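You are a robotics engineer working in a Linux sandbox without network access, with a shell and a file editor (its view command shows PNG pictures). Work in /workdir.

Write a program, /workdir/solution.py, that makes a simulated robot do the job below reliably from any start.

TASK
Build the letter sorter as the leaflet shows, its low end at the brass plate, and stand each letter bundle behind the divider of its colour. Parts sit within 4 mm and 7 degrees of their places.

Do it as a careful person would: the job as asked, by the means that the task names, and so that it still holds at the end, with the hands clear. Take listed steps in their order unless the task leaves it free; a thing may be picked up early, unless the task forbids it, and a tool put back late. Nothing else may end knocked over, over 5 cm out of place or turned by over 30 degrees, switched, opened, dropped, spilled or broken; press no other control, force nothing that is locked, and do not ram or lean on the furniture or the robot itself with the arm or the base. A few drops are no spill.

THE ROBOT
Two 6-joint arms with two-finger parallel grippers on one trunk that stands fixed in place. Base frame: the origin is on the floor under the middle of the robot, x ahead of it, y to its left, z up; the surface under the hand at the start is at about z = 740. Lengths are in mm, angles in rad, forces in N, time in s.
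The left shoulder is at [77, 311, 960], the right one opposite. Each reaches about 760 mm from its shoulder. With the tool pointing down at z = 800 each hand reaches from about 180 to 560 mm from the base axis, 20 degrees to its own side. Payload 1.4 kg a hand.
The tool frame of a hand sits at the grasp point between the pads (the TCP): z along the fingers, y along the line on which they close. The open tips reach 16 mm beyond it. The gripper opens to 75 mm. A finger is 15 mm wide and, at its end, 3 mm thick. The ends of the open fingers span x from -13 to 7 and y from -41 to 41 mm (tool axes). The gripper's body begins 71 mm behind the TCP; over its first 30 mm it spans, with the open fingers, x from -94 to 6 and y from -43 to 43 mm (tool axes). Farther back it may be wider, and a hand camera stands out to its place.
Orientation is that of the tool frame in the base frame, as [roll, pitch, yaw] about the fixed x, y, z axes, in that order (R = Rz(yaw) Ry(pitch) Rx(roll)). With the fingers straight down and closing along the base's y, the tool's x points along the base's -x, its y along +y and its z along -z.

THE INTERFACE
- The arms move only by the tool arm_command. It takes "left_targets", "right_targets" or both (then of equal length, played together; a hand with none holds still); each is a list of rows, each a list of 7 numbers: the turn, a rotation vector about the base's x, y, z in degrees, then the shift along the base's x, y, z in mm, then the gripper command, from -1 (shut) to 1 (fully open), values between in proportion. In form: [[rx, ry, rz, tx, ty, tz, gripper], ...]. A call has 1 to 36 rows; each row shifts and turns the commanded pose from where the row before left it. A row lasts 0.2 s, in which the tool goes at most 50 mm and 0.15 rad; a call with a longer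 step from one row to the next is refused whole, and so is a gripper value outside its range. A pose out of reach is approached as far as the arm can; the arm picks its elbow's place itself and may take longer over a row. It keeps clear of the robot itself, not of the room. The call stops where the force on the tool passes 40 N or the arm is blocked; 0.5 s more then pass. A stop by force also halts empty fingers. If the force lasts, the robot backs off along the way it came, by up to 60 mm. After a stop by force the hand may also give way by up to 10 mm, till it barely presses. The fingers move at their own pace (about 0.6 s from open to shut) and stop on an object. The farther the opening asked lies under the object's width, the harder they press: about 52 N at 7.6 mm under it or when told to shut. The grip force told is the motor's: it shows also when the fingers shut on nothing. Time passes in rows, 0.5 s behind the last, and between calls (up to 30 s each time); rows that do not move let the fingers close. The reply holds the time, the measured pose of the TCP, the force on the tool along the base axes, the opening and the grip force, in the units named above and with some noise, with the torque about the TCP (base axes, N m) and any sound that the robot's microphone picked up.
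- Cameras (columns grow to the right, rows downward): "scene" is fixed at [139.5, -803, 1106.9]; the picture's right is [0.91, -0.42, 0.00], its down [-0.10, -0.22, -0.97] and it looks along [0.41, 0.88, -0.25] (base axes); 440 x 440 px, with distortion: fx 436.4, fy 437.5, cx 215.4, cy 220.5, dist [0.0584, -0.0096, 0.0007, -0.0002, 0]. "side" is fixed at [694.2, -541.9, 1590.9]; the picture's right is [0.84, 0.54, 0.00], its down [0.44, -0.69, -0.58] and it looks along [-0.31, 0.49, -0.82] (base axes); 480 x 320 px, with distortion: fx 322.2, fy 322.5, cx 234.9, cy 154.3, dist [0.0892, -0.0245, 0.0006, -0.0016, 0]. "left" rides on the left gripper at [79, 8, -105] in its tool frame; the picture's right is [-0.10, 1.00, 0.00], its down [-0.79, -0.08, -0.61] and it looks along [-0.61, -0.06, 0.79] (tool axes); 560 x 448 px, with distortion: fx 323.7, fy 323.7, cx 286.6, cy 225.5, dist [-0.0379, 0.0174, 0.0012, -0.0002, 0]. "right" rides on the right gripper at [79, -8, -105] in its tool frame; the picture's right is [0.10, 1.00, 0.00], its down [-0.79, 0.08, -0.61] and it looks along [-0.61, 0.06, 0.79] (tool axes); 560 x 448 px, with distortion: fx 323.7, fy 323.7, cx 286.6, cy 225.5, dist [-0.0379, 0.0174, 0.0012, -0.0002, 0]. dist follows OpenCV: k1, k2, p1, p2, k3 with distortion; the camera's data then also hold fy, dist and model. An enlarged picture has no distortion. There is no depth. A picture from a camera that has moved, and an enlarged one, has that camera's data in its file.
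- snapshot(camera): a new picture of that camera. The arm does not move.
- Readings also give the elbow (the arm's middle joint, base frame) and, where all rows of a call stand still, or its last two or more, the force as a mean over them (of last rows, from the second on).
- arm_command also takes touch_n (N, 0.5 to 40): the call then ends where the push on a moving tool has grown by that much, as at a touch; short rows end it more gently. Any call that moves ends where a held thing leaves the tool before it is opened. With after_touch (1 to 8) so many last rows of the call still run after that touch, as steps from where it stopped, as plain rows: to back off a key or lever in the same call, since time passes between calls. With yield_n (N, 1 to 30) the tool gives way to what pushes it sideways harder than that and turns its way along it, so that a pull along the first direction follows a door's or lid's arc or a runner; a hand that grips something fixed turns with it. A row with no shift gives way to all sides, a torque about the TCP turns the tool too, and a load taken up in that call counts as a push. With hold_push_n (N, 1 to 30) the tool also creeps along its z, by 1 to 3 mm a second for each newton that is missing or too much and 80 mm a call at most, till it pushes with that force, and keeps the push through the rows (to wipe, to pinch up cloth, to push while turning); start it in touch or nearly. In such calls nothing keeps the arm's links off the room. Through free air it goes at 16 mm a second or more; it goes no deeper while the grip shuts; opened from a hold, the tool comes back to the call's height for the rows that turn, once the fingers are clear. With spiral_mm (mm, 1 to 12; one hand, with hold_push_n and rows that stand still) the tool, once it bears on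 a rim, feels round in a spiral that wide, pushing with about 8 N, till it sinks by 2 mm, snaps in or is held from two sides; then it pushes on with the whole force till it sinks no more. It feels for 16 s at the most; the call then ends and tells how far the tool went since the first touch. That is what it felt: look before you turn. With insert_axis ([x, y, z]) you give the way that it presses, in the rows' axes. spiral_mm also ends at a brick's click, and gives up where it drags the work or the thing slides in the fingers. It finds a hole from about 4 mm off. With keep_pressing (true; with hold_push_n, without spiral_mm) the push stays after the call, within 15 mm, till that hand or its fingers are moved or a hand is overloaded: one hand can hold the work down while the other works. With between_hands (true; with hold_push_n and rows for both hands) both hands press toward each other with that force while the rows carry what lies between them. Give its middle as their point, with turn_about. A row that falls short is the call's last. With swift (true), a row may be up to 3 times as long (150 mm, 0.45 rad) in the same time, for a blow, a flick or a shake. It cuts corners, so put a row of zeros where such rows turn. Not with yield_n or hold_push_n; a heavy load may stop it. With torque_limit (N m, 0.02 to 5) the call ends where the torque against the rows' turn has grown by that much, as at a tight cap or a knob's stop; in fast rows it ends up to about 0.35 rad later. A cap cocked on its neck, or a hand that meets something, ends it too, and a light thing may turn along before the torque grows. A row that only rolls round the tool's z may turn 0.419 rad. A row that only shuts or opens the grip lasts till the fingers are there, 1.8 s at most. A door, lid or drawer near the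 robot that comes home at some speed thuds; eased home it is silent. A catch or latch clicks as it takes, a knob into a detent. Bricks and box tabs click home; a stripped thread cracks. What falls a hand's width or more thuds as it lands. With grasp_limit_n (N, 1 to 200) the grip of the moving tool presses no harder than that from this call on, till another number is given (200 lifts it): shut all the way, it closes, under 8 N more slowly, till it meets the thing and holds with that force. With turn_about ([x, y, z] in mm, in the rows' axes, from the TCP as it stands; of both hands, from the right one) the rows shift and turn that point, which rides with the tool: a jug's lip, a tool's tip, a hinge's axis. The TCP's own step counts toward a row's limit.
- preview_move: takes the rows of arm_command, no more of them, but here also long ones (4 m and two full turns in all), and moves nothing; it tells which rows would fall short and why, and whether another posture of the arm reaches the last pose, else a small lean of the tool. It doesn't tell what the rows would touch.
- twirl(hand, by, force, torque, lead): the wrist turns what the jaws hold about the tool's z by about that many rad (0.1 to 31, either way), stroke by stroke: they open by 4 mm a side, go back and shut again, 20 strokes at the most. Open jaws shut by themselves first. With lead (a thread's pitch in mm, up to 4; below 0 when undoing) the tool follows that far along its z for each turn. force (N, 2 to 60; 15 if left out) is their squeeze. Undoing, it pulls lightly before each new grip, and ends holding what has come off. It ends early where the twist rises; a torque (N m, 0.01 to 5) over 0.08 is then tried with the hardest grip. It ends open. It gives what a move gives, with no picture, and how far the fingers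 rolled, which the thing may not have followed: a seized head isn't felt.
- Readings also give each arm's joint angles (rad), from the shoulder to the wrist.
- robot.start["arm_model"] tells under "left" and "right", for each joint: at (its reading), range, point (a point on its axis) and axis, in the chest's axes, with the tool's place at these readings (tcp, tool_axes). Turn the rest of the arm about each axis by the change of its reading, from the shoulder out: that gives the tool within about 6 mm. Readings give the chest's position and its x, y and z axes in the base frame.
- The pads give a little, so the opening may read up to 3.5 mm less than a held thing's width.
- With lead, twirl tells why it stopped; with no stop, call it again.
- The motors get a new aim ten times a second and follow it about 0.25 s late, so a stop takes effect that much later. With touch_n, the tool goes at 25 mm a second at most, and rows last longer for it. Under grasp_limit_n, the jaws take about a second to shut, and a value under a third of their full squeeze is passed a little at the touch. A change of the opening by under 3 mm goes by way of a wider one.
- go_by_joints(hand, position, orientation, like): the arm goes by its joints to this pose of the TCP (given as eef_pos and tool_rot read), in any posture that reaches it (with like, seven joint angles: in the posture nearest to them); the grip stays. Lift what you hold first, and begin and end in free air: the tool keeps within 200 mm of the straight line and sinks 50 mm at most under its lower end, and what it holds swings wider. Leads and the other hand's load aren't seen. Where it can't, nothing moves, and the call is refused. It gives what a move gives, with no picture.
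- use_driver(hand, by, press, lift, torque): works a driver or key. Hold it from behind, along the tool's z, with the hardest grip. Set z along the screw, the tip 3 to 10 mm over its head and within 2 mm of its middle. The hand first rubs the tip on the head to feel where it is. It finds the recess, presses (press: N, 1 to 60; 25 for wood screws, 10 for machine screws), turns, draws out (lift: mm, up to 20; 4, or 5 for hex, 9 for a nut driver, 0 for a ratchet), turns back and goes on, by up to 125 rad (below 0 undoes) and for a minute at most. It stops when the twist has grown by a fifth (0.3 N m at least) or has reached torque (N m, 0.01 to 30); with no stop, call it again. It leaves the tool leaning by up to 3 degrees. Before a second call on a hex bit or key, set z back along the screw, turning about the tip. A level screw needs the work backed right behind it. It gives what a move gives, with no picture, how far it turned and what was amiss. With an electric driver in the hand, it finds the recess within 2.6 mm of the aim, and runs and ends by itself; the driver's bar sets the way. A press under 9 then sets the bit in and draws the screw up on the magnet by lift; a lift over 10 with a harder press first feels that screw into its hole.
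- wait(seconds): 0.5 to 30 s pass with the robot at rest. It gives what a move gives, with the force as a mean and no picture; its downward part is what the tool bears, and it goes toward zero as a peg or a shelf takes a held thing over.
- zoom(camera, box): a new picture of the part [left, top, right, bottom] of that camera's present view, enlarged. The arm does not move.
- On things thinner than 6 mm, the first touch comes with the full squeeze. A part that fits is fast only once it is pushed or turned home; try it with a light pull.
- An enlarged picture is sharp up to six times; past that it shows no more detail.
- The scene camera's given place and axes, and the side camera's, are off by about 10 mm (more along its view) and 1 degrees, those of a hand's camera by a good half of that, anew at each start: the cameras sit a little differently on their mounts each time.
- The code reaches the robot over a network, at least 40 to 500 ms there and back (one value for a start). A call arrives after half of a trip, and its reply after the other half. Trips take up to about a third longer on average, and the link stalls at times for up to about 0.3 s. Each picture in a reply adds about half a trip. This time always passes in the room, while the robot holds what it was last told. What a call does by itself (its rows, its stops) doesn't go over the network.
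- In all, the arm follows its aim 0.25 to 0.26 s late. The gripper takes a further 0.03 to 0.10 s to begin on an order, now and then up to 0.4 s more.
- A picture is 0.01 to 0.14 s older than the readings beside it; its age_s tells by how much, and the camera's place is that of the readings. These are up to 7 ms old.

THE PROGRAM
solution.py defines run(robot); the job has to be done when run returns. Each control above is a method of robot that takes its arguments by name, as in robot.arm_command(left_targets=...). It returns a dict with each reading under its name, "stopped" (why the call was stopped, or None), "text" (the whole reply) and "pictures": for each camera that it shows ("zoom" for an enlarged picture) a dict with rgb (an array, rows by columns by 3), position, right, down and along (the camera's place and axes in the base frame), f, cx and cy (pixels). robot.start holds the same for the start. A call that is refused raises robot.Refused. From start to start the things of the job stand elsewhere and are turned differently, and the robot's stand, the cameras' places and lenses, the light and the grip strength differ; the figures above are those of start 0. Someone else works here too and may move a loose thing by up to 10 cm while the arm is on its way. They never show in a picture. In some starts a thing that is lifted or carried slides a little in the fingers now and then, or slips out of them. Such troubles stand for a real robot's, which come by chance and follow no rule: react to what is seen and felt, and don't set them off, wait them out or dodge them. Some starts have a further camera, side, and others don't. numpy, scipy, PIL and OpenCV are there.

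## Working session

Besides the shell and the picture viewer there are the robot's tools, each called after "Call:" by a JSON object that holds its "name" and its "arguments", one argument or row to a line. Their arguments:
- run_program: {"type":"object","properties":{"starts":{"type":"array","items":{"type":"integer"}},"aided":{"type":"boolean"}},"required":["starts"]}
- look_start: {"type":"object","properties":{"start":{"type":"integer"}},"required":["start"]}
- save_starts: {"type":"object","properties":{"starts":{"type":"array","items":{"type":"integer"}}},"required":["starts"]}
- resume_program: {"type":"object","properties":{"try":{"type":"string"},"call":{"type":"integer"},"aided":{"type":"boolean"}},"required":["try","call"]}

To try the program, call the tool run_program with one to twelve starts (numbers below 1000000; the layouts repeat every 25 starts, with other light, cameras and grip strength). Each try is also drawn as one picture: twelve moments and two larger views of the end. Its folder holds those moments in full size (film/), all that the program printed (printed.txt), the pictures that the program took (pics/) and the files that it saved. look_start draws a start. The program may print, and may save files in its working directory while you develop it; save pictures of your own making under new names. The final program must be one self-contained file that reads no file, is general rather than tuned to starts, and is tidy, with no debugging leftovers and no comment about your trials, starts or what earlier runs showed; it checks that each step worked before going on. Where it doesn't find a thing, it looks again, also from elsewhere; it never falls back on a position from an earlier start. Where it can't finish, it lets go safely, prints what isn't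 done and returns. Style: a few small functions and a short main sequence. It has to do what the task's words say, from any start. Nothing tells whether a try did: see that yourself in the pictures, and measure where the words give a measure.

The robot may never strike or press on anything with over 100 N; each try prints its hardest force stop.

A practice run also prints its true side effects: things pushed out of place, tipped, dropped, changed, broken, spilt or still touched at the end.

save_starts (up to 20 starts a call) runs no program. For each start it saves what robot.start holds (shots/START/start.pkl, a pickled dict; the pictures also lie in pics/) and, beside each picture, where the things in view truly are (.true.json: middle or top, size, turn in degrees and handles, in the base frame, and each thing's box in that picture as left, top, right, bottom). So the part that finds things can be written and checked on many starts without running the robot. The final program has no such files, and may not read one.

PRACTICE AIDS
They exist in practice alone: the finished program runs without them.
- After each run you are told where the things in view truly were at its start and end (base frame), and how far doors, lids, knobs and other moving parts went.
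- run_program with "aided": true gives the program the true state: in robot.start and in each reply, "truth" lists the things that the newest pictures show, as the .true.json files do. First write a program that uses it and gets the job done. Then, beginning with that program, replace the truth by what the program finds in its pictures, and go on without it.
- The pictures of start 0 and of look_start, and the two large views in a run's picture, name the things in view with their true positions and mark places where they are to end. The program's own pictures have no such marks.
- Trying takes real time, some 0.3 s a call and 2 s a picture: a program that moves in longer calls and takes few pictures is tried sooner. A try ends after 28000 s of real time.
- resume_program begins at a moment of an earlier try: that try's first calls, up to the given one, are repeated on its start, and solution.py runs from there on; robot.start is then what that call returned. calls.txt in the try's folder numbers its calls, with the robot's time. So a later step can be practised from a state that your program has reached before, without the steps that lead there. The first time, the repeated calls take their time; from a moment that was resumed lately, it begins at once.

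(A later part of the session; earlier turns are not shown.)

```bash
cd /workdir; cat src/a_geom.py src/c_hand.py
```

```text
import re
from contextlib import suppress
from itertools import product, takewhile
from types import SimpleNamespace

import cv2
import numpy as np
from scipy.spatial.transform import Rotation

inv, norm = np.linalg.inv, np.linalg.norm
X, Y, Z = np.eye(3)
FLAT = np.array([0, 0, 1, 1, 1, 0])  # the part of a step that keeps a thing on the table


# ---------------------------------------------------------------- poses (4 x 4, mm and degrees)

def pose(place=(0, 0, 0), turn=(0, 0, 0)):
    T = np.eye(4)
    T[:3, :3] = Rotation.from_rotvec(turn, degrees=True).as_matrix()
    T[:3, 3] = place
    return T


def stepped(T, step):
    """T turned about its own origin by step[:3] and shifted by step[3:], both in the base's axes."""
    S = pose(turn=step[:3]) @ T
    S[..., :3, 3] = T[..., :3, 3] + step[3:]
    return S


def step_to(A, B):
    """The step that takes pose A to pose B."""
    return np.r_[Rotation.from_matrix(B[:3, :3] @ A[:3, :3].T).as_rotvec(degrees=True), B[:3, 3] - A[:3, 3]]


def near(A, B, distance, angle):
    step = step_to(A, B)
    return norm(step[3:]) < distance and norm(step[:3]) < angle


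def shifted(T, by):
    return pose(by) @ T


def apply(T, points):
    return np.asarray(points, float) @ T[:3, :3].T + T[:3, 3]


def bearing(v):
    return np.degrees(np.arctan2(v[1], v[0]))


def on_table(x, y, yaw):
    return pose((x, y, TABLE), Z * yaw)


def columns(rows):
    return [np.array(column) for column in zip(*rows)]


def unit(v):
    return v / np.maximum(norm(v, axis=-1, keepdims=True), 1e-9)


# ---------------------------------------------------------------- the things and their shapes

TABLE = 740
GROOVE_FLOOR, SLOT_FLOOR = 10, 8  # in the plinth and in the holders
# log(red / green), log(blue / green), and the tolerance of each
TINTS = {'table': (-.14, .15, .06, .06), 'wood': (.26, -.33, .09, .14), 'rail': (.25, -.34, .11, .15),
         'red': (.66, -.13, .2, .14), 'green': (-.39, -.33, .15, .12), 'yellow': (.11, -.68, .08, .19),
         'blue': (-.24, .29, .13, .14), 'black': (0, .08, .13, .13), 'paper': (.01, -.07, .09, .1),
         'finger': (0, 0, .3, .35)}
STUFF = list(TINTS)
TABLE_COLOUR = 130 * np.exp([TINTS['table'][0], 0, TINTS['table'][1]])
SLOT_X, STEP_Z = np.arange(-80, 81, 40), np.arange(42, 99, 14)  # a rail's slots, and the height of the step before each
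BAND = 40  # half the width of a bundle's coloured band
BOARD_SLOTS, BOARD_KIT = np.arange(-3, 4) * 37, ['yellow', 'blue', 'black', 'green', 'red']  # the rails follow
LETTER_SLOTS, LETTER_KIT = np.arange(-1.5, 2) * 58, ['yellow', 'blue', 'green', 'red']
LEAFLET = ['green', 'yellow', 'red', 'blue', 'black']  # the dividers, from the low end up
DIVIDER_ORDER, BUNDLE_ORDER = ['black', 'blue', 'red', 'green', 'yellow'], ['red', 'blue', 'green', 'yellow']


class Shape:
    """A solid as boxes (to hide or hit things), coloured spots (to find it) and edge samples (to fit it).

    A spot is a point, its normal and its stuff. A sample is a point, a direction, the normals and the stuffs of its
    faces a and b, whether it shows between them, and its length. Seen from outside, a lies left of the direction.
    """

    def __init__(self):
        self.boxes, self.spots, self.samples = np.zeros((0, 2, 3)), np.zeros((0, 7)), np.zeros((0, 16))

    def points(self):
        """Points along its edges, and the corners and middles of its boxes."""
        shares = np.indices((3, 3, 3)).reshape(3, -1).T / 2
        return np.r_[self.samples[::2, :3], (self.boxes[:, :1] * (1 - shares) + self.boxes[:, 1:] * shares).reshape(-1, 3)]

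    def box(self, low, high, stuff=None):
        low, high = np.sort([low, high], axis=0)
        self.boxes = np.r_[self.boxes, [[low, high]]]
        for normal in (X, -X, Y, -Y, Z) if stuff else ():
            self.patch(np.where(normal > 0, high, low), np.where(normal < 0, low, high), normal, stuff)

    def patch(self, low, high, normal, stuff, pitch=18):
        counts = np.round(np.subtract(high, low) / pitch).astype(int) + np.equal(low, high)
        points = low + np.subtract(high, low) * (np.indices(counts).reshape(3, -1).T + .5) / np.maximum(counts, 1)
        self.spots = np.r_[self.spots, np.c_[points, np.tile([*normal, STUFF.index(stuff)], (len(points), 1))]]

    def edge(self, p, q, a, b, stuff, other=None, crease=True, pitch=4):
        """An edge between faces with the normals a and b; with other, a border of paint on one face."""
        p, q = np.array(p, float), np.array(q, float)
        if np.cross(a, b) @ (q - p) < -1e-6:
            p, q = q, p
        count = max(2, round(norm(q - p) / pitch))
        rest = np.r_[unit(q - p), a, b, STUFF.index(stuff), STUFF.index(other or stuff), crease, min(4, norm(q - p) / count)]
        points = p + np.outer((np.arange(count) + .5) / count, q - p)
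        self.samples = np.r_[self.samples, np.c_[points, np.tile(rest, (count, 1))]]

    def prism(self, outline, half, stuff):
        """A board of thickness 2 * half with an anticlockwise outline in x and z."""
        points = np.array([(x, 0, z) for x, z in outline], float)
        sides = np.roll(points, -1, axis=0) - points
        normals = unit(np.cross(Y, sides))
        for i, (p, side, out) in enumerate(zip(points, sides, normals)):
            if norm(side) > 7:
                for sign in (-1, 1):
                    self.edge(p + sign * half * Y, p + side + sign * half * Y, out, sign * Y, stuff)
            if np.cross(sides[i - 1], side) @ Y < 0:
                self.edge(p - half * Y, p + half * Y, normals[i - 1], out, stuff, crease=normals[i - 1] @ out < .1)


def base_shape(length, width, height, slots, halves, slot_length, across):
    """A wooden base with chamfered slots, of the given half widths and distances from its middle along the axis across."""
    shape, corner, top = Shape(), np.array([length / 2, width / 2, 0]), height * Z
    shape.box(-corner, corner + top - 2 * Z, 'wood')
    for out in (X, Y, -X, -Y):
        along = np.cross(Z, out)
        p, q = (out - along) * corner, (out + along) * corner
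        shape.edge(p + top, q + top, out, Z, 'wood')
        shape.edge(q, q + top, out, along, 'wood')
        shape.patch(*np.sort([p + 12 * out, q + 12 * out], axis=0), Z, 'table', pitch=9)
    reach = np.cross(across, Z) * slot_length / 2
    for at, slot_half in zip(slots, halves):
        for sign in (-1, 1):
            lip = (at + sign * slot_half) * across + top - 1.5 * Z
            shape.edge(lip - reach, lip + reach, unit(Z - sign * across), -sign * across, 'wood', pitch=8)
            end = at * across + sign * reach + top
            shape.edge(end - across * slot_half, end + across * slot_half, Z, -sign * unit(reach), 'wood')
    return shape


def rail_shape():
    """A rail with its low end at -x."""
    shape = Shape()
    outline = [(-94, 2), (-92, 0), (92, 0), (94, 2)]
    ends = np.r_[-94, np.c_[SLOT_X - 2.6, SLOT_X + 2.6].ravel(), 94].reshape(6, 2)
    for i in range(5, -1, -1):
        (left, right), top = ends[i], STEP_Z[min(i, 4)]
        outline += [(right, top - 2), (right - 2, top), (left + 2, top), (left, top - 2)]
        shape.box((left, -3, 0), (right, 3, top), 'rail')
        if i:
            outline += [(left, STEP_Z[i - 1] - 14), (left - 5.2, STEP_Z[i - 1] - 14)]
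            shape.box((left - 7, -3, 0), (left + 2, 3, STEP_Z[i - 1] - 14))
    shape.prism(outline, 3, 'rail')
    return shape


def divider_shape(colour):
    shape = Shape()
    notch = [(-6.6, 0), (-3.6, 3), (-3.6, 12), (3.6, 12), (3.6, 3), (6.6, 0)]
    corner = [(70 + 10 * np.cos(a), 82 + 10 * np.sin(a)) for a in np.linspace(0, np.pi / 2, 5)]
    outline = [(-80, 3), (-77, 0)] + [(x + at, z) for at in (-50, 50) for x, z in notch] + [(77, 0), (80, 3)]
    shape.prism(outline + corner + [(-x, z) for x, z in corner[::-1]], 2, colour)
    shape.box((-80, -2, 0), (80, 2, 92), colour)
    if colour != 'black':
        shape.spots[(abs(shape.spots[:, 0]) < 40) & (shape.spots[:, 2] > 68), 6] = STUFF.index('paper')
        for sign in (-1, 1):
            label = [(sign * x, -2 * sign, z) for x, z in ((-40, 68), (40, 68), (40, 86), (-40, 86))]
            for i in range(4):
                shape.edge(label[i - 1], label[i], -sign * Y, -sign * Y, 'paper', colour)
    return shape


def bundle_shape(colour):
    shape = Shape()
    shape.prism([(-70, 0), (70, 0), (70, 90), (-70, 90)], 11, 'paper')
    shape.box((-70, -11, 0), (70, 11, 90), 'paper')
    shape.samples[abs(shape.samples[:, 0]) < BAND, 12:14] = STUFF.index(colour)
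    shape.spots[abs(shape.spots[:, 0]) < BAND, 6] = STUFF.index(colour)
    for sign in (-1, 1):
        loop = [(sign * BAND, sign * y, z) for y, z in ((-11, 0), (-11, 90), (11, 90), (11, 0))]
        for i, out in enumerate((-sign * Y, Z, sign * Y)):
            shape.edge(loop[i], loop[i + 1], out, out, colour, 'paper')
    return shape


def hand_shape(opening, camera=False):
    """Fingers, body and wrist in the tool frame, with or without the camera on its bracket."""
    shape = Shape()
    for sign in (-1, 1):
        for tip, root, back, thick in ((16, 7, -14, 3.6), (7, 0, -19, 5), (0, -14, -29, 8), (-14, -22, -35, 10.5),
                                       (-22, -30, -41, 13.5), (-30, -36, -46, 16), (-36, -58, -70, 25)):
            shape.box((back, sign * (opening / 2 - 1), root), (9, sign * (opening / 2 + thick), tip))
    shape.box((-94, -50, -101), (6, 50, -58))
    shape.box((-78, -34, -275), (-10, 34, -101))
    if camera:
        shape.box((10, -25, -125), (100, 25, -88))
    return shape


def finger_outlines():
    """The outlines of the open fingers as their hand's camera sees them, in the tool frame."""
    shape, toward = Shape(), unit(X - Z)
    outline = np.array([(8, 57.5, -46.5), (8, 44.1, -14.5), (8, 41.5, .5), (8, 38.5, 14.5), (8, 37.5, 14.5),
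                        (-5.5, 37.5, 14.5), (-21.1, 37.5, -5.5), (-34.6, 37.5, -26.5)])
    for line in (outline[::-1], outline * (1, -1, 1)):
        for p, q in zip(line, line[1:]):
            shape.edge(p, q, toward, -toward, 'finger')
    return shape


def first_hit(eye, points, solids):
    """The share of the way from the eye to each point at which one of the solids, a list of (shape, pose), is met."""
    first = np.full(len(points), np.inf)
    for shape, T in solids:
        start = apply(inv(T), eye)
        ray = apply(inv(T), points)[:, None] - start
        ray[abs(ray) < 1e-6] = 1e-6
        low, high = (shape.boxes[:, 0] + .4 - start) / ray, (shape.boxes[:, 1] - .4 - start) / ray
        enter, leave = np.minimum(low, high).max(-1), np.maximum(low, high).min(-1)
        first = np.minimum(first, np.where((enter < leave) & (enter > 0), enter, np.inf).min(-1))
    return first


def pierced(eye, points, solids):
    return first_hit(eye, points, solids) < 1


def clearance(points, solids):
    """The distance of each point from the solids, below zero inside."""
    gap = np.inf
    for shape, T in solids:
        local = apply(inv(T), points)[..., None, :]
        outside = np.maximum(shape.boxes[:, 0] - local, local - shape.boxes[:, 1])
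        gap = np.minimum(gap, (norm(np.maximum(outside, 0), axis=-1) + np.minimum(outside.max(-1), 0)).min(-1))
    return gap


# ---------------------------------------------------------------- the hands

DOWN = pose(turn=180 * Y)  # fingers down, camera toward the robot
UPPER_ARM, FOREARM = 264, 252.2
WRIST = np.array([-44, 0, -166.3, 1])  # in the tool frame
BETWEEN_PADS = np.array([0, 1, 0, 1, 0, 1])  # the part of a step, in the tool's axes, that closing does not undo
HAND_CORNERS = np.array([(x, y, z) for x, z in ((0, 16), (-94, -58), (95, -90)) for y in (-40, 40)])


class Trouble(Exception):
    """A step has not worked."""


def posture(shoulder, T):
    """How far (mm) tool poses lie within an arm's reach, and the swing, pitch, lean and roll (degrees) that they take."""
    wrist = (T @ WRIST)[..., :3] - shoulder
    swing = np.arctan2(wrist[..., 1], wrist[..., 0])
    cos, sin = np.cos(swing)[..., None], np.sin(swing)[..., None]
    x, y, up = (T[..., i, :3] * (-1, 1, -1) for i in range(3))
    ahead, aside = cos * x + sin * y, cos * y - sin * x
    pitch, roll = np.arctan2(ahead[..., 2], up[..., 2]), np.arctan2(aside[..., 0], aside[..., 1])
    out, high = norm(wrist[..., :2], axis=-1) + 74 * np.sin(pitch) - 20, wrist[..., 2] + 74 * np.cos(pitch)
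    span = np.hypot(out, high)
    elbow = np.arccos(np.clip((span ** 2 - UPPER_ARM ** 2 - FOREARM ** 2) / (2 * UPPER_ARM * FOREARM), -1, 1))
    lift = np.arctan2(out, high) - np.arctan2(FOREARM * np.sin(elbow), UPPER_ARM + FOREARM * np.cos(elbow))
    bend = pitch + 2.9 - lift - elbow
    margins = [511 - span, span - 200, out - 60, 200 * (1.46 - abs(bend))]
    return np.min(margins, axis=0), np.degrees([swing, pitch, -np.arcsin(aside[..., 2].clip(-1, 1)), roll])


class Hand:
    """One arm. Its tool is told to be at aim and read to be at read; the pictures show it at T."""

    def __init__(self, robot, name):
        self.robot, self.name, self.side = robot, name, 1 if name == 'left' else -1
        self.shoulder = np.array([60, 300 * self.side, 960])
        self.error, self.balance, self.opening = np.zeros(6), np.ones(3), 75
        self.part = self.hold = None  # what it carries, and that thing's pose in the tool frame
        self.note(robot.start)
        self.aim, self.lens = self.read, robot.start['pictures'][name]
        self.given_mount = self.mount = inv(self.read) @ camera_pose(self.lens)

    @property
    def T(self):
        return stepped(self.read, self.error)

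    def note(self, reply):
        self.read = pose(reply[f'{self.name}_eef_pos'])
        self.read[:3, :3] = Rotation.from_euler('xyz', reply[f'{self.name}_tool_rot']).as_matrix()
        self.width, self.force = reply[f'{self.name}_gripper_width'], reply[f'{self.name}_ft_force']
        self.shape = hand_shape(self.width)
        self.carry_along()

    def seen_from(self, view):
        self.error = step_to(self.read, view.T @ inv(self.mount))
        self.carry_along()

    def carry_along(self):
        if self.part:
            self.part.T = self.T @ self.hold

    def posture(self, T):
        return posture(self.shoulder, stepped(T, -self.error))

    def reach(self, T):
        """How far tool poses lie within the arm's reach and the wrist's range, and keep the wrist off the trunk."""
        margin, (_, _, lean, roll) = self.posture(T)
        return np.min([margin, 7 * (113 - abs(roll)), 7 * (70 - abs(lean)), (T @ WRIST)[..., 0] - 145], axis=0)

    def outline(self):
        """The points of the tool frame that may hang lowest."""
        return np.r_[HAND_CORNERS, apply(self.hold, self.part.corners)] if self.part else HAND_CORNERS

    def eased(self, T, margin=0):
        """T, leaned out or in about the foot of what it carries as far as it takes to bring it into reach."""
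        foot, outline = apply(T, self.hold[:3, 3] if self.part else 16 * Z), self.outline()
        axis, floor = unit(np.cross(foot - self.shoulder, Z)), apply(T, outline)[:, 2].min()
        trials = []
        for lean in sorted(np.r_[-20:6:.5, 6:60:2], key=abs):
            leaned = pose(foot, axis * lean) @ shifted(T, -foot)
            trials.append(shifted(leaned, Z * (floor - apply(leaned, outline)[:, 2].min())))
            if self.posture(trials[-1])[0] > margin:
                break
        return trials[self.posture(np.array(trials))[0].argmax()]

    def command(self, steps):
        rows = [[*map(float, step), self.opening / 37.5 - 1] for step in steps]
        try:
            reply = self.robot.arm_command(**{f'{self.name}_targets': rows})
        except self.robot.Refused as refusal:
            raise Trouble(f'a move of the {self.name} hand was refused: {refusal}')
        self.note(reply)
        if reply['stopped']:
            self.aim = self.read
            raise Trouble(f'the {self.name} hand was {reply["stopped"].split(";")[0]}')
        short = re.search(rf'{self.name} hand out of reach.*?row (\d+)', reply['text'])
        for step in steps[:short and int(short[1])]:
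            self.aim = stepped(self.aim, step)
        if short:
            self.relax(pace=30)
            raise Trouble(f'the {self.name} arm has come to the end of its reach')

    def follow(self, poses, pace):
        """Moves by the steps from one pose to the next, at pace (mm a row)."""
        steps, readings = [], [stepped(T, -self.error) for T in poses]
        for step in map(step_to, [self.read] + readings, readings):
            count = int(np.ceil(max(norm(step[3:]), 4 * norm(step[:3]), .1) / pace))
            steps += [step / count] * count
        for chunk in np.array_split(steps + [np.zeros(6)], len(steps) // 36 + 1):
            self.command(chunk)

    def relax(self, pace=8):
        """Takes the aim back to where the tool is, so that the soft joints no longer pull."""
        self.follow([stepped(stepped(self.read, step_to(self.aim, self.read)), self.error)], pace)

    def go(self, *goals, pace=10):
        """Moves straight from one goal to the next."""
        path = []
        for start, goal in zip((self.T,) + goals, goals):
            step = step_to(start, goal)
            path += [stepped(start, step * share) for share in np.linspace(0, 1, 2 + int(norm(step[3:]) / 20))[1:]]
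        self.follow([self.eased(T) for T in path], pace)

    def raised(self, T, height):
        return shifted(T, Z * max(0, height - apply(T, self.outline())[:, 2].min()))

    def travel(self, goal, height):
        """Moves up, and across to above the goal, with everything that it carries above height."""
        rise = self.raised(self.T, height)[2, 3] - self.T[2, 3]
        path = [shifted(self.T, Z * up) for up in np.linspace(0, rise, 1 + int(np.ceil(rise / 20)))]
        start, end = (np.r_[T[:3, 3], posture(self.shoulder, T)[1]] for T in (self.T, goal))
        count = 2 + int(max(norm((end - start)[:3]), 4 * norm((end - start)[3:])) / 26)
        for *place, swing, pitch, lean, roll in np.linspace(start, end, count):
            T = pose(place, swing * Z) @ pose(turn=pitch * Y) @ pose(turn=lean * X) @ pose(turn=roll * Z) @ DOWN
            path.append(self.raised(T, height))
        path = [self.eased(T, margin=min(index, 8)) for index, T in enumerate(path)]
        self.follow(path, pace=30)
        if not near(self.T, path[-1], 20, 6):
            self.relax()
            raise Trouble(f'the {self.name} hand has been held up on its way')
        self.aim = self.read

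    def grip(self, opening):
        """Opens or shuts the fingers and returns how wide they then stand."""
        self.opening = opening
        self.command(np.zeros((3, 6)))
        return self.width

    def look(self, focus=None):
        """A view through the hand's camera, enlarged on the points in focus."""
        whole = View(self.lens, self.T @ self.mount)
        box = np.array([(0, 0), whole.size])
        if focus is not None:
            pixels = whole.project(focus)
            box = np.clip([pixels.min(0) - 15, pixels.max(0) + 15], [[0], [80]], whole.size - [[80], [0]])
        picture = self.robot.zoom(camera=self.name, box=box.ravel().tolist())['pictures']['zoom']
        self.read = camera_pose(picture) @ inv(self.given_mount)
        return View(picture, self.T @ self.mount, self.balance, [(self.shape, inv(self.mount))])

    def aimed(self, eye, target):
        """The tool pose with the camera at eye that shows the target in the open, beyond the fingertips."""
        along = unit(np.subtract(target, eye))
        right = unit(np.cross(Z, along))
        camera = pose(eye)
        camera[:3, :3] = np.c_[right, np.cross(along, right), along]
        return camera @ pose(turn=-17 * X) @ inv(self.mount)
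```

```bash
cd /workdir; cat src/f_plan.py src/g_handle.py
```

```text
# ---------------------------------------------------------------- choosing grips and places

AMPLE = 20  # mm of reach in hand beyond which more is of no use
OVERHANG = {'plinth': 10, 'holder': 45}  # how far a corner may be slid past the table's edge; a holder is taken back later


def grips_on(thing):
    """Tool poses in a thing's frame, and their awkwardness. The plinth is held by the strip beside a groove."""
    if thing.kind == 'plinth':
        spots = [pose((side * 77.6, along, 28), 90 * Z) for side in (-1, 1) for along in (-65, 0, 65)]
    elif thing.kind == 'rail':
        spots = [pose((x + 20, 0, max(38, top - thing.depth))) for x, top in zip(SLOT_X, STEP_Z[1:])]
    else:
        spots = [pose((x, 0, thing.size[2] - thing.depth)) for x in range(-66, 67, 22) if abs(x) < thing.size[0] / 2 - 12]
    leans = (0,) if thing.kind == 'plinth' else range(-40, 51, 10)
    return columns((spot @ pose(turn=way * Z) @ DOWN @ pose(turn=-lean * Y), abs(lean) / 8 + norm(spot[:2, 3]) / 25)
                   for spot in spots for way in (0, 180) for lean in leans)


def room_for_hand(tools, opening, solids):
    """Whether the hand touches none of the solids, at each of the tool poses."""
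    points = np.concatenate([apply(T, shape.samples[::2, :3]) for shape, T in solids])
    points, hand = points[points[:, 2] > TABLE + 30], hand_shape(opening, camera=True)
    return np.array([clearance(points[norm(points - T[:3, 3], axis=1) < 170], [(hand, T)]).min(initial=9) > 1.2
                     for T in tools], bool)


def others_then(scene, part):
    """The other parts as solids, as they stand when it is the part's turn. One that leans in its slot will give way."""
    index = scene.parts.index(part)
    built = [(other.shape, scene.plinth.T @ other.place) for other in scene.parts[:index]]
    return built + [(other.shape, other.upright()) for other in scene.parts[index + 1:]]


def room_on_plinth(scene, part, grips):
    """The poses that a part may have on the plinth, and for each of them which of the grips can put it there."""
    places = np.array([part.place] + [part.place @ pose(turn=180 * Z)] * (part.kind != 'rail'))
    solids = others_then(scene, part) + solids_of([scene.plinth])
    fits = np.tile((abs(grips[:, 1, 1]) > .9) & (grips[:, 2, 2] < -.4) & (grips[:, 2, 3] > 30), (len(places), 1))
    for place, some in zip(places, fits):
        some[some] = room_for_hand(scene.plinth.T @ place @ grips[some], part.release, solids)
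    return places, fits


def ways_to_put(scene, part):
    """The grips on a part that leave room at both ends, the poses on the plinth that they lead to, their cost."""
    (grips, cost), T = grips_on(part), part.upright()
    free = room_for_hand(T @ grips, part.opening(), others_then(scene, part) + [(part.shape, T)])
    places, fits = room_on_plinth(scene, part, grips)
    place, grip = np.nonzero(fits & free)
    if not len(grip):
        raise Trouble(f'there is no room to grip the {part.name}')
    return grips[grip], places[place], cost[grip]


def spare_reach(hand, *tools):
    """The least reach in hand at the tool poses and a little above them; a lack of it counts threefold."""
    margins = [hand.reach(shifted(T, up * Z)) for T in tools for up in (0, 40)]
    least = np.min(np.broadcast_arrays(*margins), axis=0)
    return np.minimum(least, AMPLE) + 2 * np.minimum(least, 0)


def can_slide(scene, base, step):
    """Whether a base stays on the table and off the others when it is slid by the step."""
    rim = base.shape.samples[::3, :3] * (1, 1, 0) + 10 * Z
    others = solids_of(other for other in scene.bases if other is not base)
    path = np.array([apply(stepped(base.T, step * share), rim) for share in np.linspace(0, 1, 8)])
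    gaps, limit = clearance(path, others).min(1), scene.front - OVERHANG[base.kind]
    return path[-1, :, 0].min() > min(limit, path[0, :, 0].min()) and gaps.min() >= min(7, gaps[0] - 1)


def best_slide(scene, base, turns, xs, merit):
    """The slide of a base that is worth the most, by the merit of the changes of pose; None if it best stays."""
    steps = np.array([(0, 0, turn, x, y, 0) for turn in turns for x in xs for y in range(-45, 46, 15)])
    steps = steps[[not step.any() or can_slide(scene, base, step) for step in steps]]
    changes = np.array([stepped(base.T, step) @ inv(base.T) for step in steps])
    effort = norm(steps * (0, 0, 5, 1, 2, 0), axis=1)
    best = np.argmin(effort / 25 + 5 * (effort > 0) - merit(changes[:, None]))
    return steps[best] if effort[best] else None


def plinth_slide(scene):
    """The slide that brings the places of all parts that are still to be put in into reach."""
    def merit(changes):
        total = sum(spare_reach(hand, changes[:, 0] @ scene.plinth.T @ hand.part.place @ inv(hand.hold))
                    for hand in scene.hands if hand.part)
        for part in scene.parts:
            if part.base in scene.holders:
                grips, places, cost = ways_to_put(scene, part)
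                drawn_near = shifted(part.T, -X * max(0, part.T[0, 3] - 480))
                reach = spare_reach(scene.hand_for(part), drawn_near @ grips, changes @ scene.plinth.T @ places @ grips)
                total += (reach - cost / 4).max(1)
        return total / len(scene.group(scene.plinth))
    return best_slide(scene, scene.plinth, range(-30, 31, 10), range(-220, 61, 10), merit)


def holder_slide(scene, part):
    """The slide of its holder that brings a part into reach; for the last part, that takes the holder back."""
    hand, holder, (grips, places, cost) = scene.hand_for(part), part.base, ways_to_put(scene, part)

    def reach(changes):
        past_edge = np.array([scene.front - apply(change @ holder.T, holder.corners)[:, 0].min() for change in changes[:, 0]])
        merits = spare_reach(hand, changes @ part.T @ grips) + spare_reach(hand, scene.plinth.T @ places @ grips) - cost / 4
        return merits.max(1) - 1.5 * np.maximum(0, past_edge - 10)

    def nearness(changes):
        astray = holder.dragged + [step_to(holder.T, change @ holder.T) for change in changes[:, 0]]
        return -norm(astray[:, 2:5], axis=1) - 100 * (abs(astray[:, 2]) > 20)

    if scene.group(holder) != [holder, part]:
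        return best_slide(scene, holder, [0], range(-220, 221, 10), reach)
    if norm(holder.dragged[2:5]) > 25:
        return best_slide(scene, holder, [0, -10, 10], range(-220, 221, 10), nearness)


def best_way(scene, part):
    """The grip on a part, and the pose on the plinth that it then gets."""
    hand, (grips, places, cost) = scene.hand_for(part), ways_to_put(scene, part)
    reach = .6 * spare_reach(hand, part.T @ grips) + spare_reach(hand, scene.plinth.T @ places @ grips)
    best = np.argmax(reach - scene.shuffled(cost, 2))
    return grips[best], places[best]


def best_handle(scene, base, step):
    """The hand, the thing and the grip by which a base is slid: its nearest part, or else the bare plinth itself."""
    thing = min(scene.group(base)[1:] or [base], key=lambda part: part.T[0, 3] + 1000 * (part.kind == 'bundle'))
    grips, cost = grips_on(thing)
    start, end = thing.T @ grips, stepped(base.T, step) @ inv(base.T) @ thing.T @ grips
    bystanders = [base] + [part for part in scene.parts if part.base is not base]
    for tools, things in ((start, scene.parts), (end, bystanders)):
        cost += 100 * ~room_for_hand(tools, thing.opening() + 4, solids_of(things))
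    hands, cost = scene.hands if base is scene.plinth else [scene.hand_for(thing)], scene.shuffled(cost, 2)
    merits = np.array([spare_reach(hand, start, end) - cost - abs(start[:, 1, 3] - hand.shoulder[1]) / 100
                       - 1000 * bool(hand.part) for hand in hands])
    which, best = np.unravel_index(merits.argmax(), merits.shape)
    return hands[which], thing, grips[best]


def lookout(hand, scene, place, tool):
    """A pose from which the hand's camera sees a part at its place at a slant, well away from the tool that holds it."""
    target = apply(place, 50 * Z)
    eyes = np.mgrid[120:461:30, 220:491:30, 1020:1101:40].reshape(3, -1).T * (1, hand.side, 1)
    poses = np.array([hand.aimed(eye, target) for eye in eyes])
    slant = np.degrees(np.arccos(abs(unit((eyes - target)[:, :2]) @ place[:2, 1])))
    room = [norm((apply(T, HAND_CORNERS)[:, None] - apply(tool, HAND_CORNERS))[..., :2], axis=-1).min() for T in poses]
    cost = abs(slant - 45) + norm(eyes - target, axis=1) / 8 + norm(poses[:, :3, 3] - hand.T[:3, 3], axis=1) / 30
    cost += np.interp(room, (0, 100, 140), (1000, 30, 0)) + 20 * np.maximum(0, 10 - hand.reach(poses))
    return poses[np.argmin(scene.shuffled(cost, 30))]


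# ---------------------------------------------------------------- handling things

LIFT = 25  # takes a part clear of its slot or groove


def home_in(hand, goal, look, tolerance, out=Z):
    """Moves to the pose that goal() gives and looks, until the fingertips or the foot of the part are there.

    It always arrives from above, so that the joints' friction acts as it will on the way down.
    """
    for attempt in range(7):
        hand.go(shifted(goal(), max(10, (hand.T - goal())[:3, 3] @ out) * out), goal(), pace=15)
        look()
        points = apply(hand.hold, hand.part.corners[::2]) if hand.part else [(-15, 0, 16), (15, 0, 16)]
        off = apply(hand.T, points) - apply(hand.eased(goal()), points)
        if norm(off - .6 * np.outer(off @ out, out), axis=1).max() < tolerance + attempt / 8:
            return
    raise Trouble(f'the {hand.name} hand does not settle where it should')


def approach(hand, scene, thing, grip):
    """Has the other hand make way, and moves to above the grip on a thing."""
    other = scene.other(hand)
    if other.side * other.T[1, 3] < 100 or thing.base not in scene.holders:
        stand_back(other, scene)
    hand.opening = thing.opening()
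    hand.travel(thing.T @ grip, scene.headroom())


def eye_on(hand, scene, thing, spread=(3, 3, 3, 10, 10, 10)):
    """Measures with the hand's camera where a thing is: with its base if it has one, or else by itself."""
    if thing.base or thing in scene.bases:
        sight(hand, scene, thing.base or thing)
    else:
        view, solids = hand.look(), scene.things + [scene.other(hand)]
        if abs(unit(apply(inv(thing.T), view.T[:3, 3]) - thing.middle)[1]) < .2:
            spread = (1, .05, 1, .1, 8, .1)  # seen edge on, it tells little of where it is within its own plane
        thing.share = best_fit([view], [thing], solids, (thing, thing.T, spread, None), (6, 4), (18, 6, 4), (50, 12, 4))
    if thing.share < .35:
        raise Lost(thing) if thing in scene.bases else Missing(thing)


def take(hand, scene, thing, grip, out=Z):
    """Comes to a thing from the direction out, and closes on it at the grip. Returns its pose in the tool frame."""
    eye_on(hand, scene, thing)
    width, clear = thing.width(grip), ((apply(thing.T, thing.corners) - (thing.T @ grip)[:3, 3]) @ out).max() + 28
    for up in [clear] + [20] * int(clear > 65):
        home_in(hand, lambda: shifted(thing.T @ grip, up * out), lambda: eye_on(hand, scene, thing),
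                np.clip((hand.opening - width) / 6, .7, 2.5), out)
    hand.go(thing.T @ grip, pace=8)
    off = own_step(thing.T @ grip, hand.T) * BETWEEN_PADS
    tilted = 40 * np.sqrt(1 - min(1, abs(grip[:3, 1]).max()) ** 2)  # a slant grip shuts only as the thing is lifted
    if not -2.8 < hand.grip(0) + 1 - width < 2.8 + tilted or abs(off[5]) > 12:
        let_go(hand, thing, out)
        raise Trouble(f'the grip on the {thing.name} has failed')
    return inv(grip @ pose(off[3:], off[:3]))


def let_go(hand, thing, out=Z):
    """Opens the hand and draws it back."""
    hand.part = None
    hand.grip(np.clip(hand.width + 5, thing.release, 75))
    hand.go(shifted(hand.T, (thing.depth + 40) * out))


def drag(hand, scene, base, goal):
    """Takes the base that the hand has hold of to the goal, in short pulls between which the hand eases its weight off."""
    start, target, hold = hand.T, goal @ inv(base.T) @ hand.T, inv(hand.T) @ base.T
    for _ in range(int(norm(step_to(start, target)[3:]) / 25) + 8):
        step = step_to(hand.T, target)
        length = norm(step[2:5] * (2, 1, 1))
        if length < 5:
            return
        step[2:5] *= min(1, 25 / length)
        step[5] = min(0, step[5]) + max(0, hand.force[2]) / 3
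        hand.follow([stepped(hand.T, step)], pace=6)
        scene.move(base, stepped(start, step_to(start, hand.T) * FLAT) @ hold)


def slide(scene, base, step):
    """Drags a base over the table by the step, and looks where it has got to."""
    hand, thing, grip = best_handle(scene, base, step)
    approach(hand, scene, thing, grip)
    take(hand, scene, thing, grip)
    start = base.T
    with suppress(Trouble):
        drag(hand, scene, base, stepped(start, step))
        sight(hand, scene, base)  # the play of the handle in its slot may have left it short
        drag(hand, scene, base, stepped(start, step))
    try:
        hand.relax()
        let_go(hand, thing)
        sight(hand, scene, base)
    except Lost:
        find_again(scene, base)
    finally:
        base.dragged += step_to(start, base.T)


def close_up(observer, scene, part):
    """A fitted view of the plinth, enlarged on it and on the part."""
    focus = np.concatenate([apply(thing.T, thing.corners) for thing in (scene.plinth, part)])
    return sight(observer, scene, scene.plinth, focus)


def watch(hand, scene):
    """Measures the part in the hand against the plinth, with the other hand's camera and with the hand's own."""
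    part, plinth = hand.part, scene.plinth
    side, own = close_up(scene.other(hand), scene, part), hand.look()
    movers = [side, own, part] + scene.group(plinth)[1:]
    start, trials = [mover.T for mover in movers], []
    for radii, slid in (((), 0), ((6, 4), 0), ((18, 6, 4), 0), ((50, 12, 4), 0), ((70, 16, 4), 1)):
        place_all(movers, start)
        fit([side], [part], scene.things + [hand], [(part, part.T, (3, 4 + 6 * slid, 3, 12, 12, 12), None)], radii)
        if slid:
            lock(hand, own, scene, plinth)
        else:
            own.T = part.T @ inv(hand.hold) @ hand.mount
        side.riders = side.riders[:1] + [(hand.shape, inv(side.T) @ own.T @ inv(hand.mount))]
        beliefs = [(side, side.T, LOOSE_VIEW, None), (own, own.T, LOOSE_VIEW, None),
                   (part, inv(own.T) @ part.T, (.7, 2, .7, 4, 1, 4), own)] + standing(scene, plinth)
        share = fit([side, own], scene.group(plinth) + [part], scene.things, beliefs, (12, 5, 4))
        trials.append(((share + part.share) / 2 * credible(hand, own), [mover.T for mover in movers]))
        side.riders = side.riders[:1]
        if trials[-1][0] > .87:
            break
    share, poses = max(trials, key=lambda trial: trial[0])
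    place_all(movers, poses if share > FOUND else start)
    if share <= FOUND:
        raise Trouble(f'the {part.name} is not seen in the hand')
    hand.hold = inv(own.T @ inv(hand.mount)) @ part.T
    hand.seen_from(own)


def in_place(scene, part, aside, above):
    """Whether the corners of a part's foot lie no farther aside of and above their places, and it stands upright."""
    goal = scene.plinth.T @ part.place
    off = apply(part.T, part.corners[::2]) - apply(goal, part.corners[::2])
    return norm(off[:, :2], axis=1).max() < aside and abs(off[:, 2]).max() < above and near(part.T, goal, 9, 6.5)


def wedged(hand, scene):
    """Looks whether the plinth hangs on a part that has just been lifted, and if so sets both down again."""
    def still_in():
        watch(hand, scene)
        return near(hand.part.T, scene.plinth.T @ hand.part.place, 13, 10)

    with suppress(Trouble):  # a plinth off the table may not be recognised
        if not still_in():
            return False
    hand.go(shifted(hand.T, -LIFT * Z), pace=4)
    return still_in()


def insert(hand, scene, goal):
    """Lines the part in the hand up above the goal, a pose on the plinth, and lowers it. If it misses, it is lifted again."""
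    part = hand.part

    def above(up):
        return shifted(scene.plinth.T @ goal @ inv(hand.hold), up * Z)

    if not near(hand.eased(above(0)), above(0), 60, 12):
        raise Trouble(f'the place of the {part.name} is out of reach')
    for up, tolerance in part.hovers:
        home_in(hand, lambda: above(up), lambda: watch(hand, scene), tolerance)
    hand.go(above(-3), pace=5)
    with suppress(Trouble):
        watch(hand, scene)
        if in_place(scene, part, 3.2 if part.kind == 'bundle' else 5.5, 11.5):  # boards drop home by themselves
            return
    hand.go(shifted(hand.T, LIFT * Z), pace=5)
    if not wedged(hand, scene):
        raise Trouble(f'the {part.name} has not gone in')


def put(hand, scene):
    """Carries the part in the hand to its place on the plinth, seats it and lets go."""
    part, tool = hand.part, scene.plinth.T @ hand.part.place @ inv(hand.hold)
    # A rail catches when its far end rubs on the groove's end. After a miss, the aim goes a little to either side.
    aside = pose((.6 * np.sign(inv(hand.hold)[0, 3]) * (part.kind == 'rail'), (0, .8, -.8)[scene.troubles % 3], 0))
    if not near(hand.T, shifted(tool, LIFT * Z), 15, 15):
        hand.travel(tool, scene.headroom())
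    if not wedged(hand, scene):
        insert(hand, scene, part.place @ aside)
    part.base, part.seat = scene.plinth, part.place
    let_go(hand, part)


def put_back(hand, scene):
    """Stands the part in the hand in its slot again."""
    part, holder = hand.part, scene.holder_of(hand.part)
    seats = [part.slot, part.slot @ pose(turn=180 * Z)]
    seat = max(seats, key=lambda seat: hand.reach(holder.T @ seat @ inv(hand.hold)))

    def above(up):
        return shifted(holder.T @ seat @ inv(hand.hold), up * Z)

    stand_back(scene.other(hand), scene)
    hand.travel(above(0), scene.headroom())
    sight(hand, scene, holder)
    home_in(hand, lambda: above(28), lambda: sight(hand, scene, holder), 1.4)
    hand.go(above(-1), pace=5)
    part.base, part.seat, part.fallen = holder, seat, False
    let_go(hand, part)


def lay_down(hand, scene):
    """Lowers the part in the hand onto the freest spot of the table and lets go."""
    part, spots = hand.part, np.mgrid[scene.front + 70:560:20, -500:501:20, TABLE + 10:TABLE + 11].reshape(3, -1).T
    low = hand.raised(pose(turn=hand.posture(hand.T)[1][0] * Z) @ DOWN, TABLE)
    tools = np.array([shifted(low, (spot - apply(low @ hand.hold, part.middle)) * (1, 1, 0)) for spot in spots])
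    best = np.argmax(np.minimum(clearance(spots, solids_of(scene.bases)), 120) + 3 * spare_reach(hand, tools))
    with suppress(Trouble):
        hand.travel(tools[best], scene.headroom())
        hand.go(tools[best], pace=6)
    let_go(hand, part)
```

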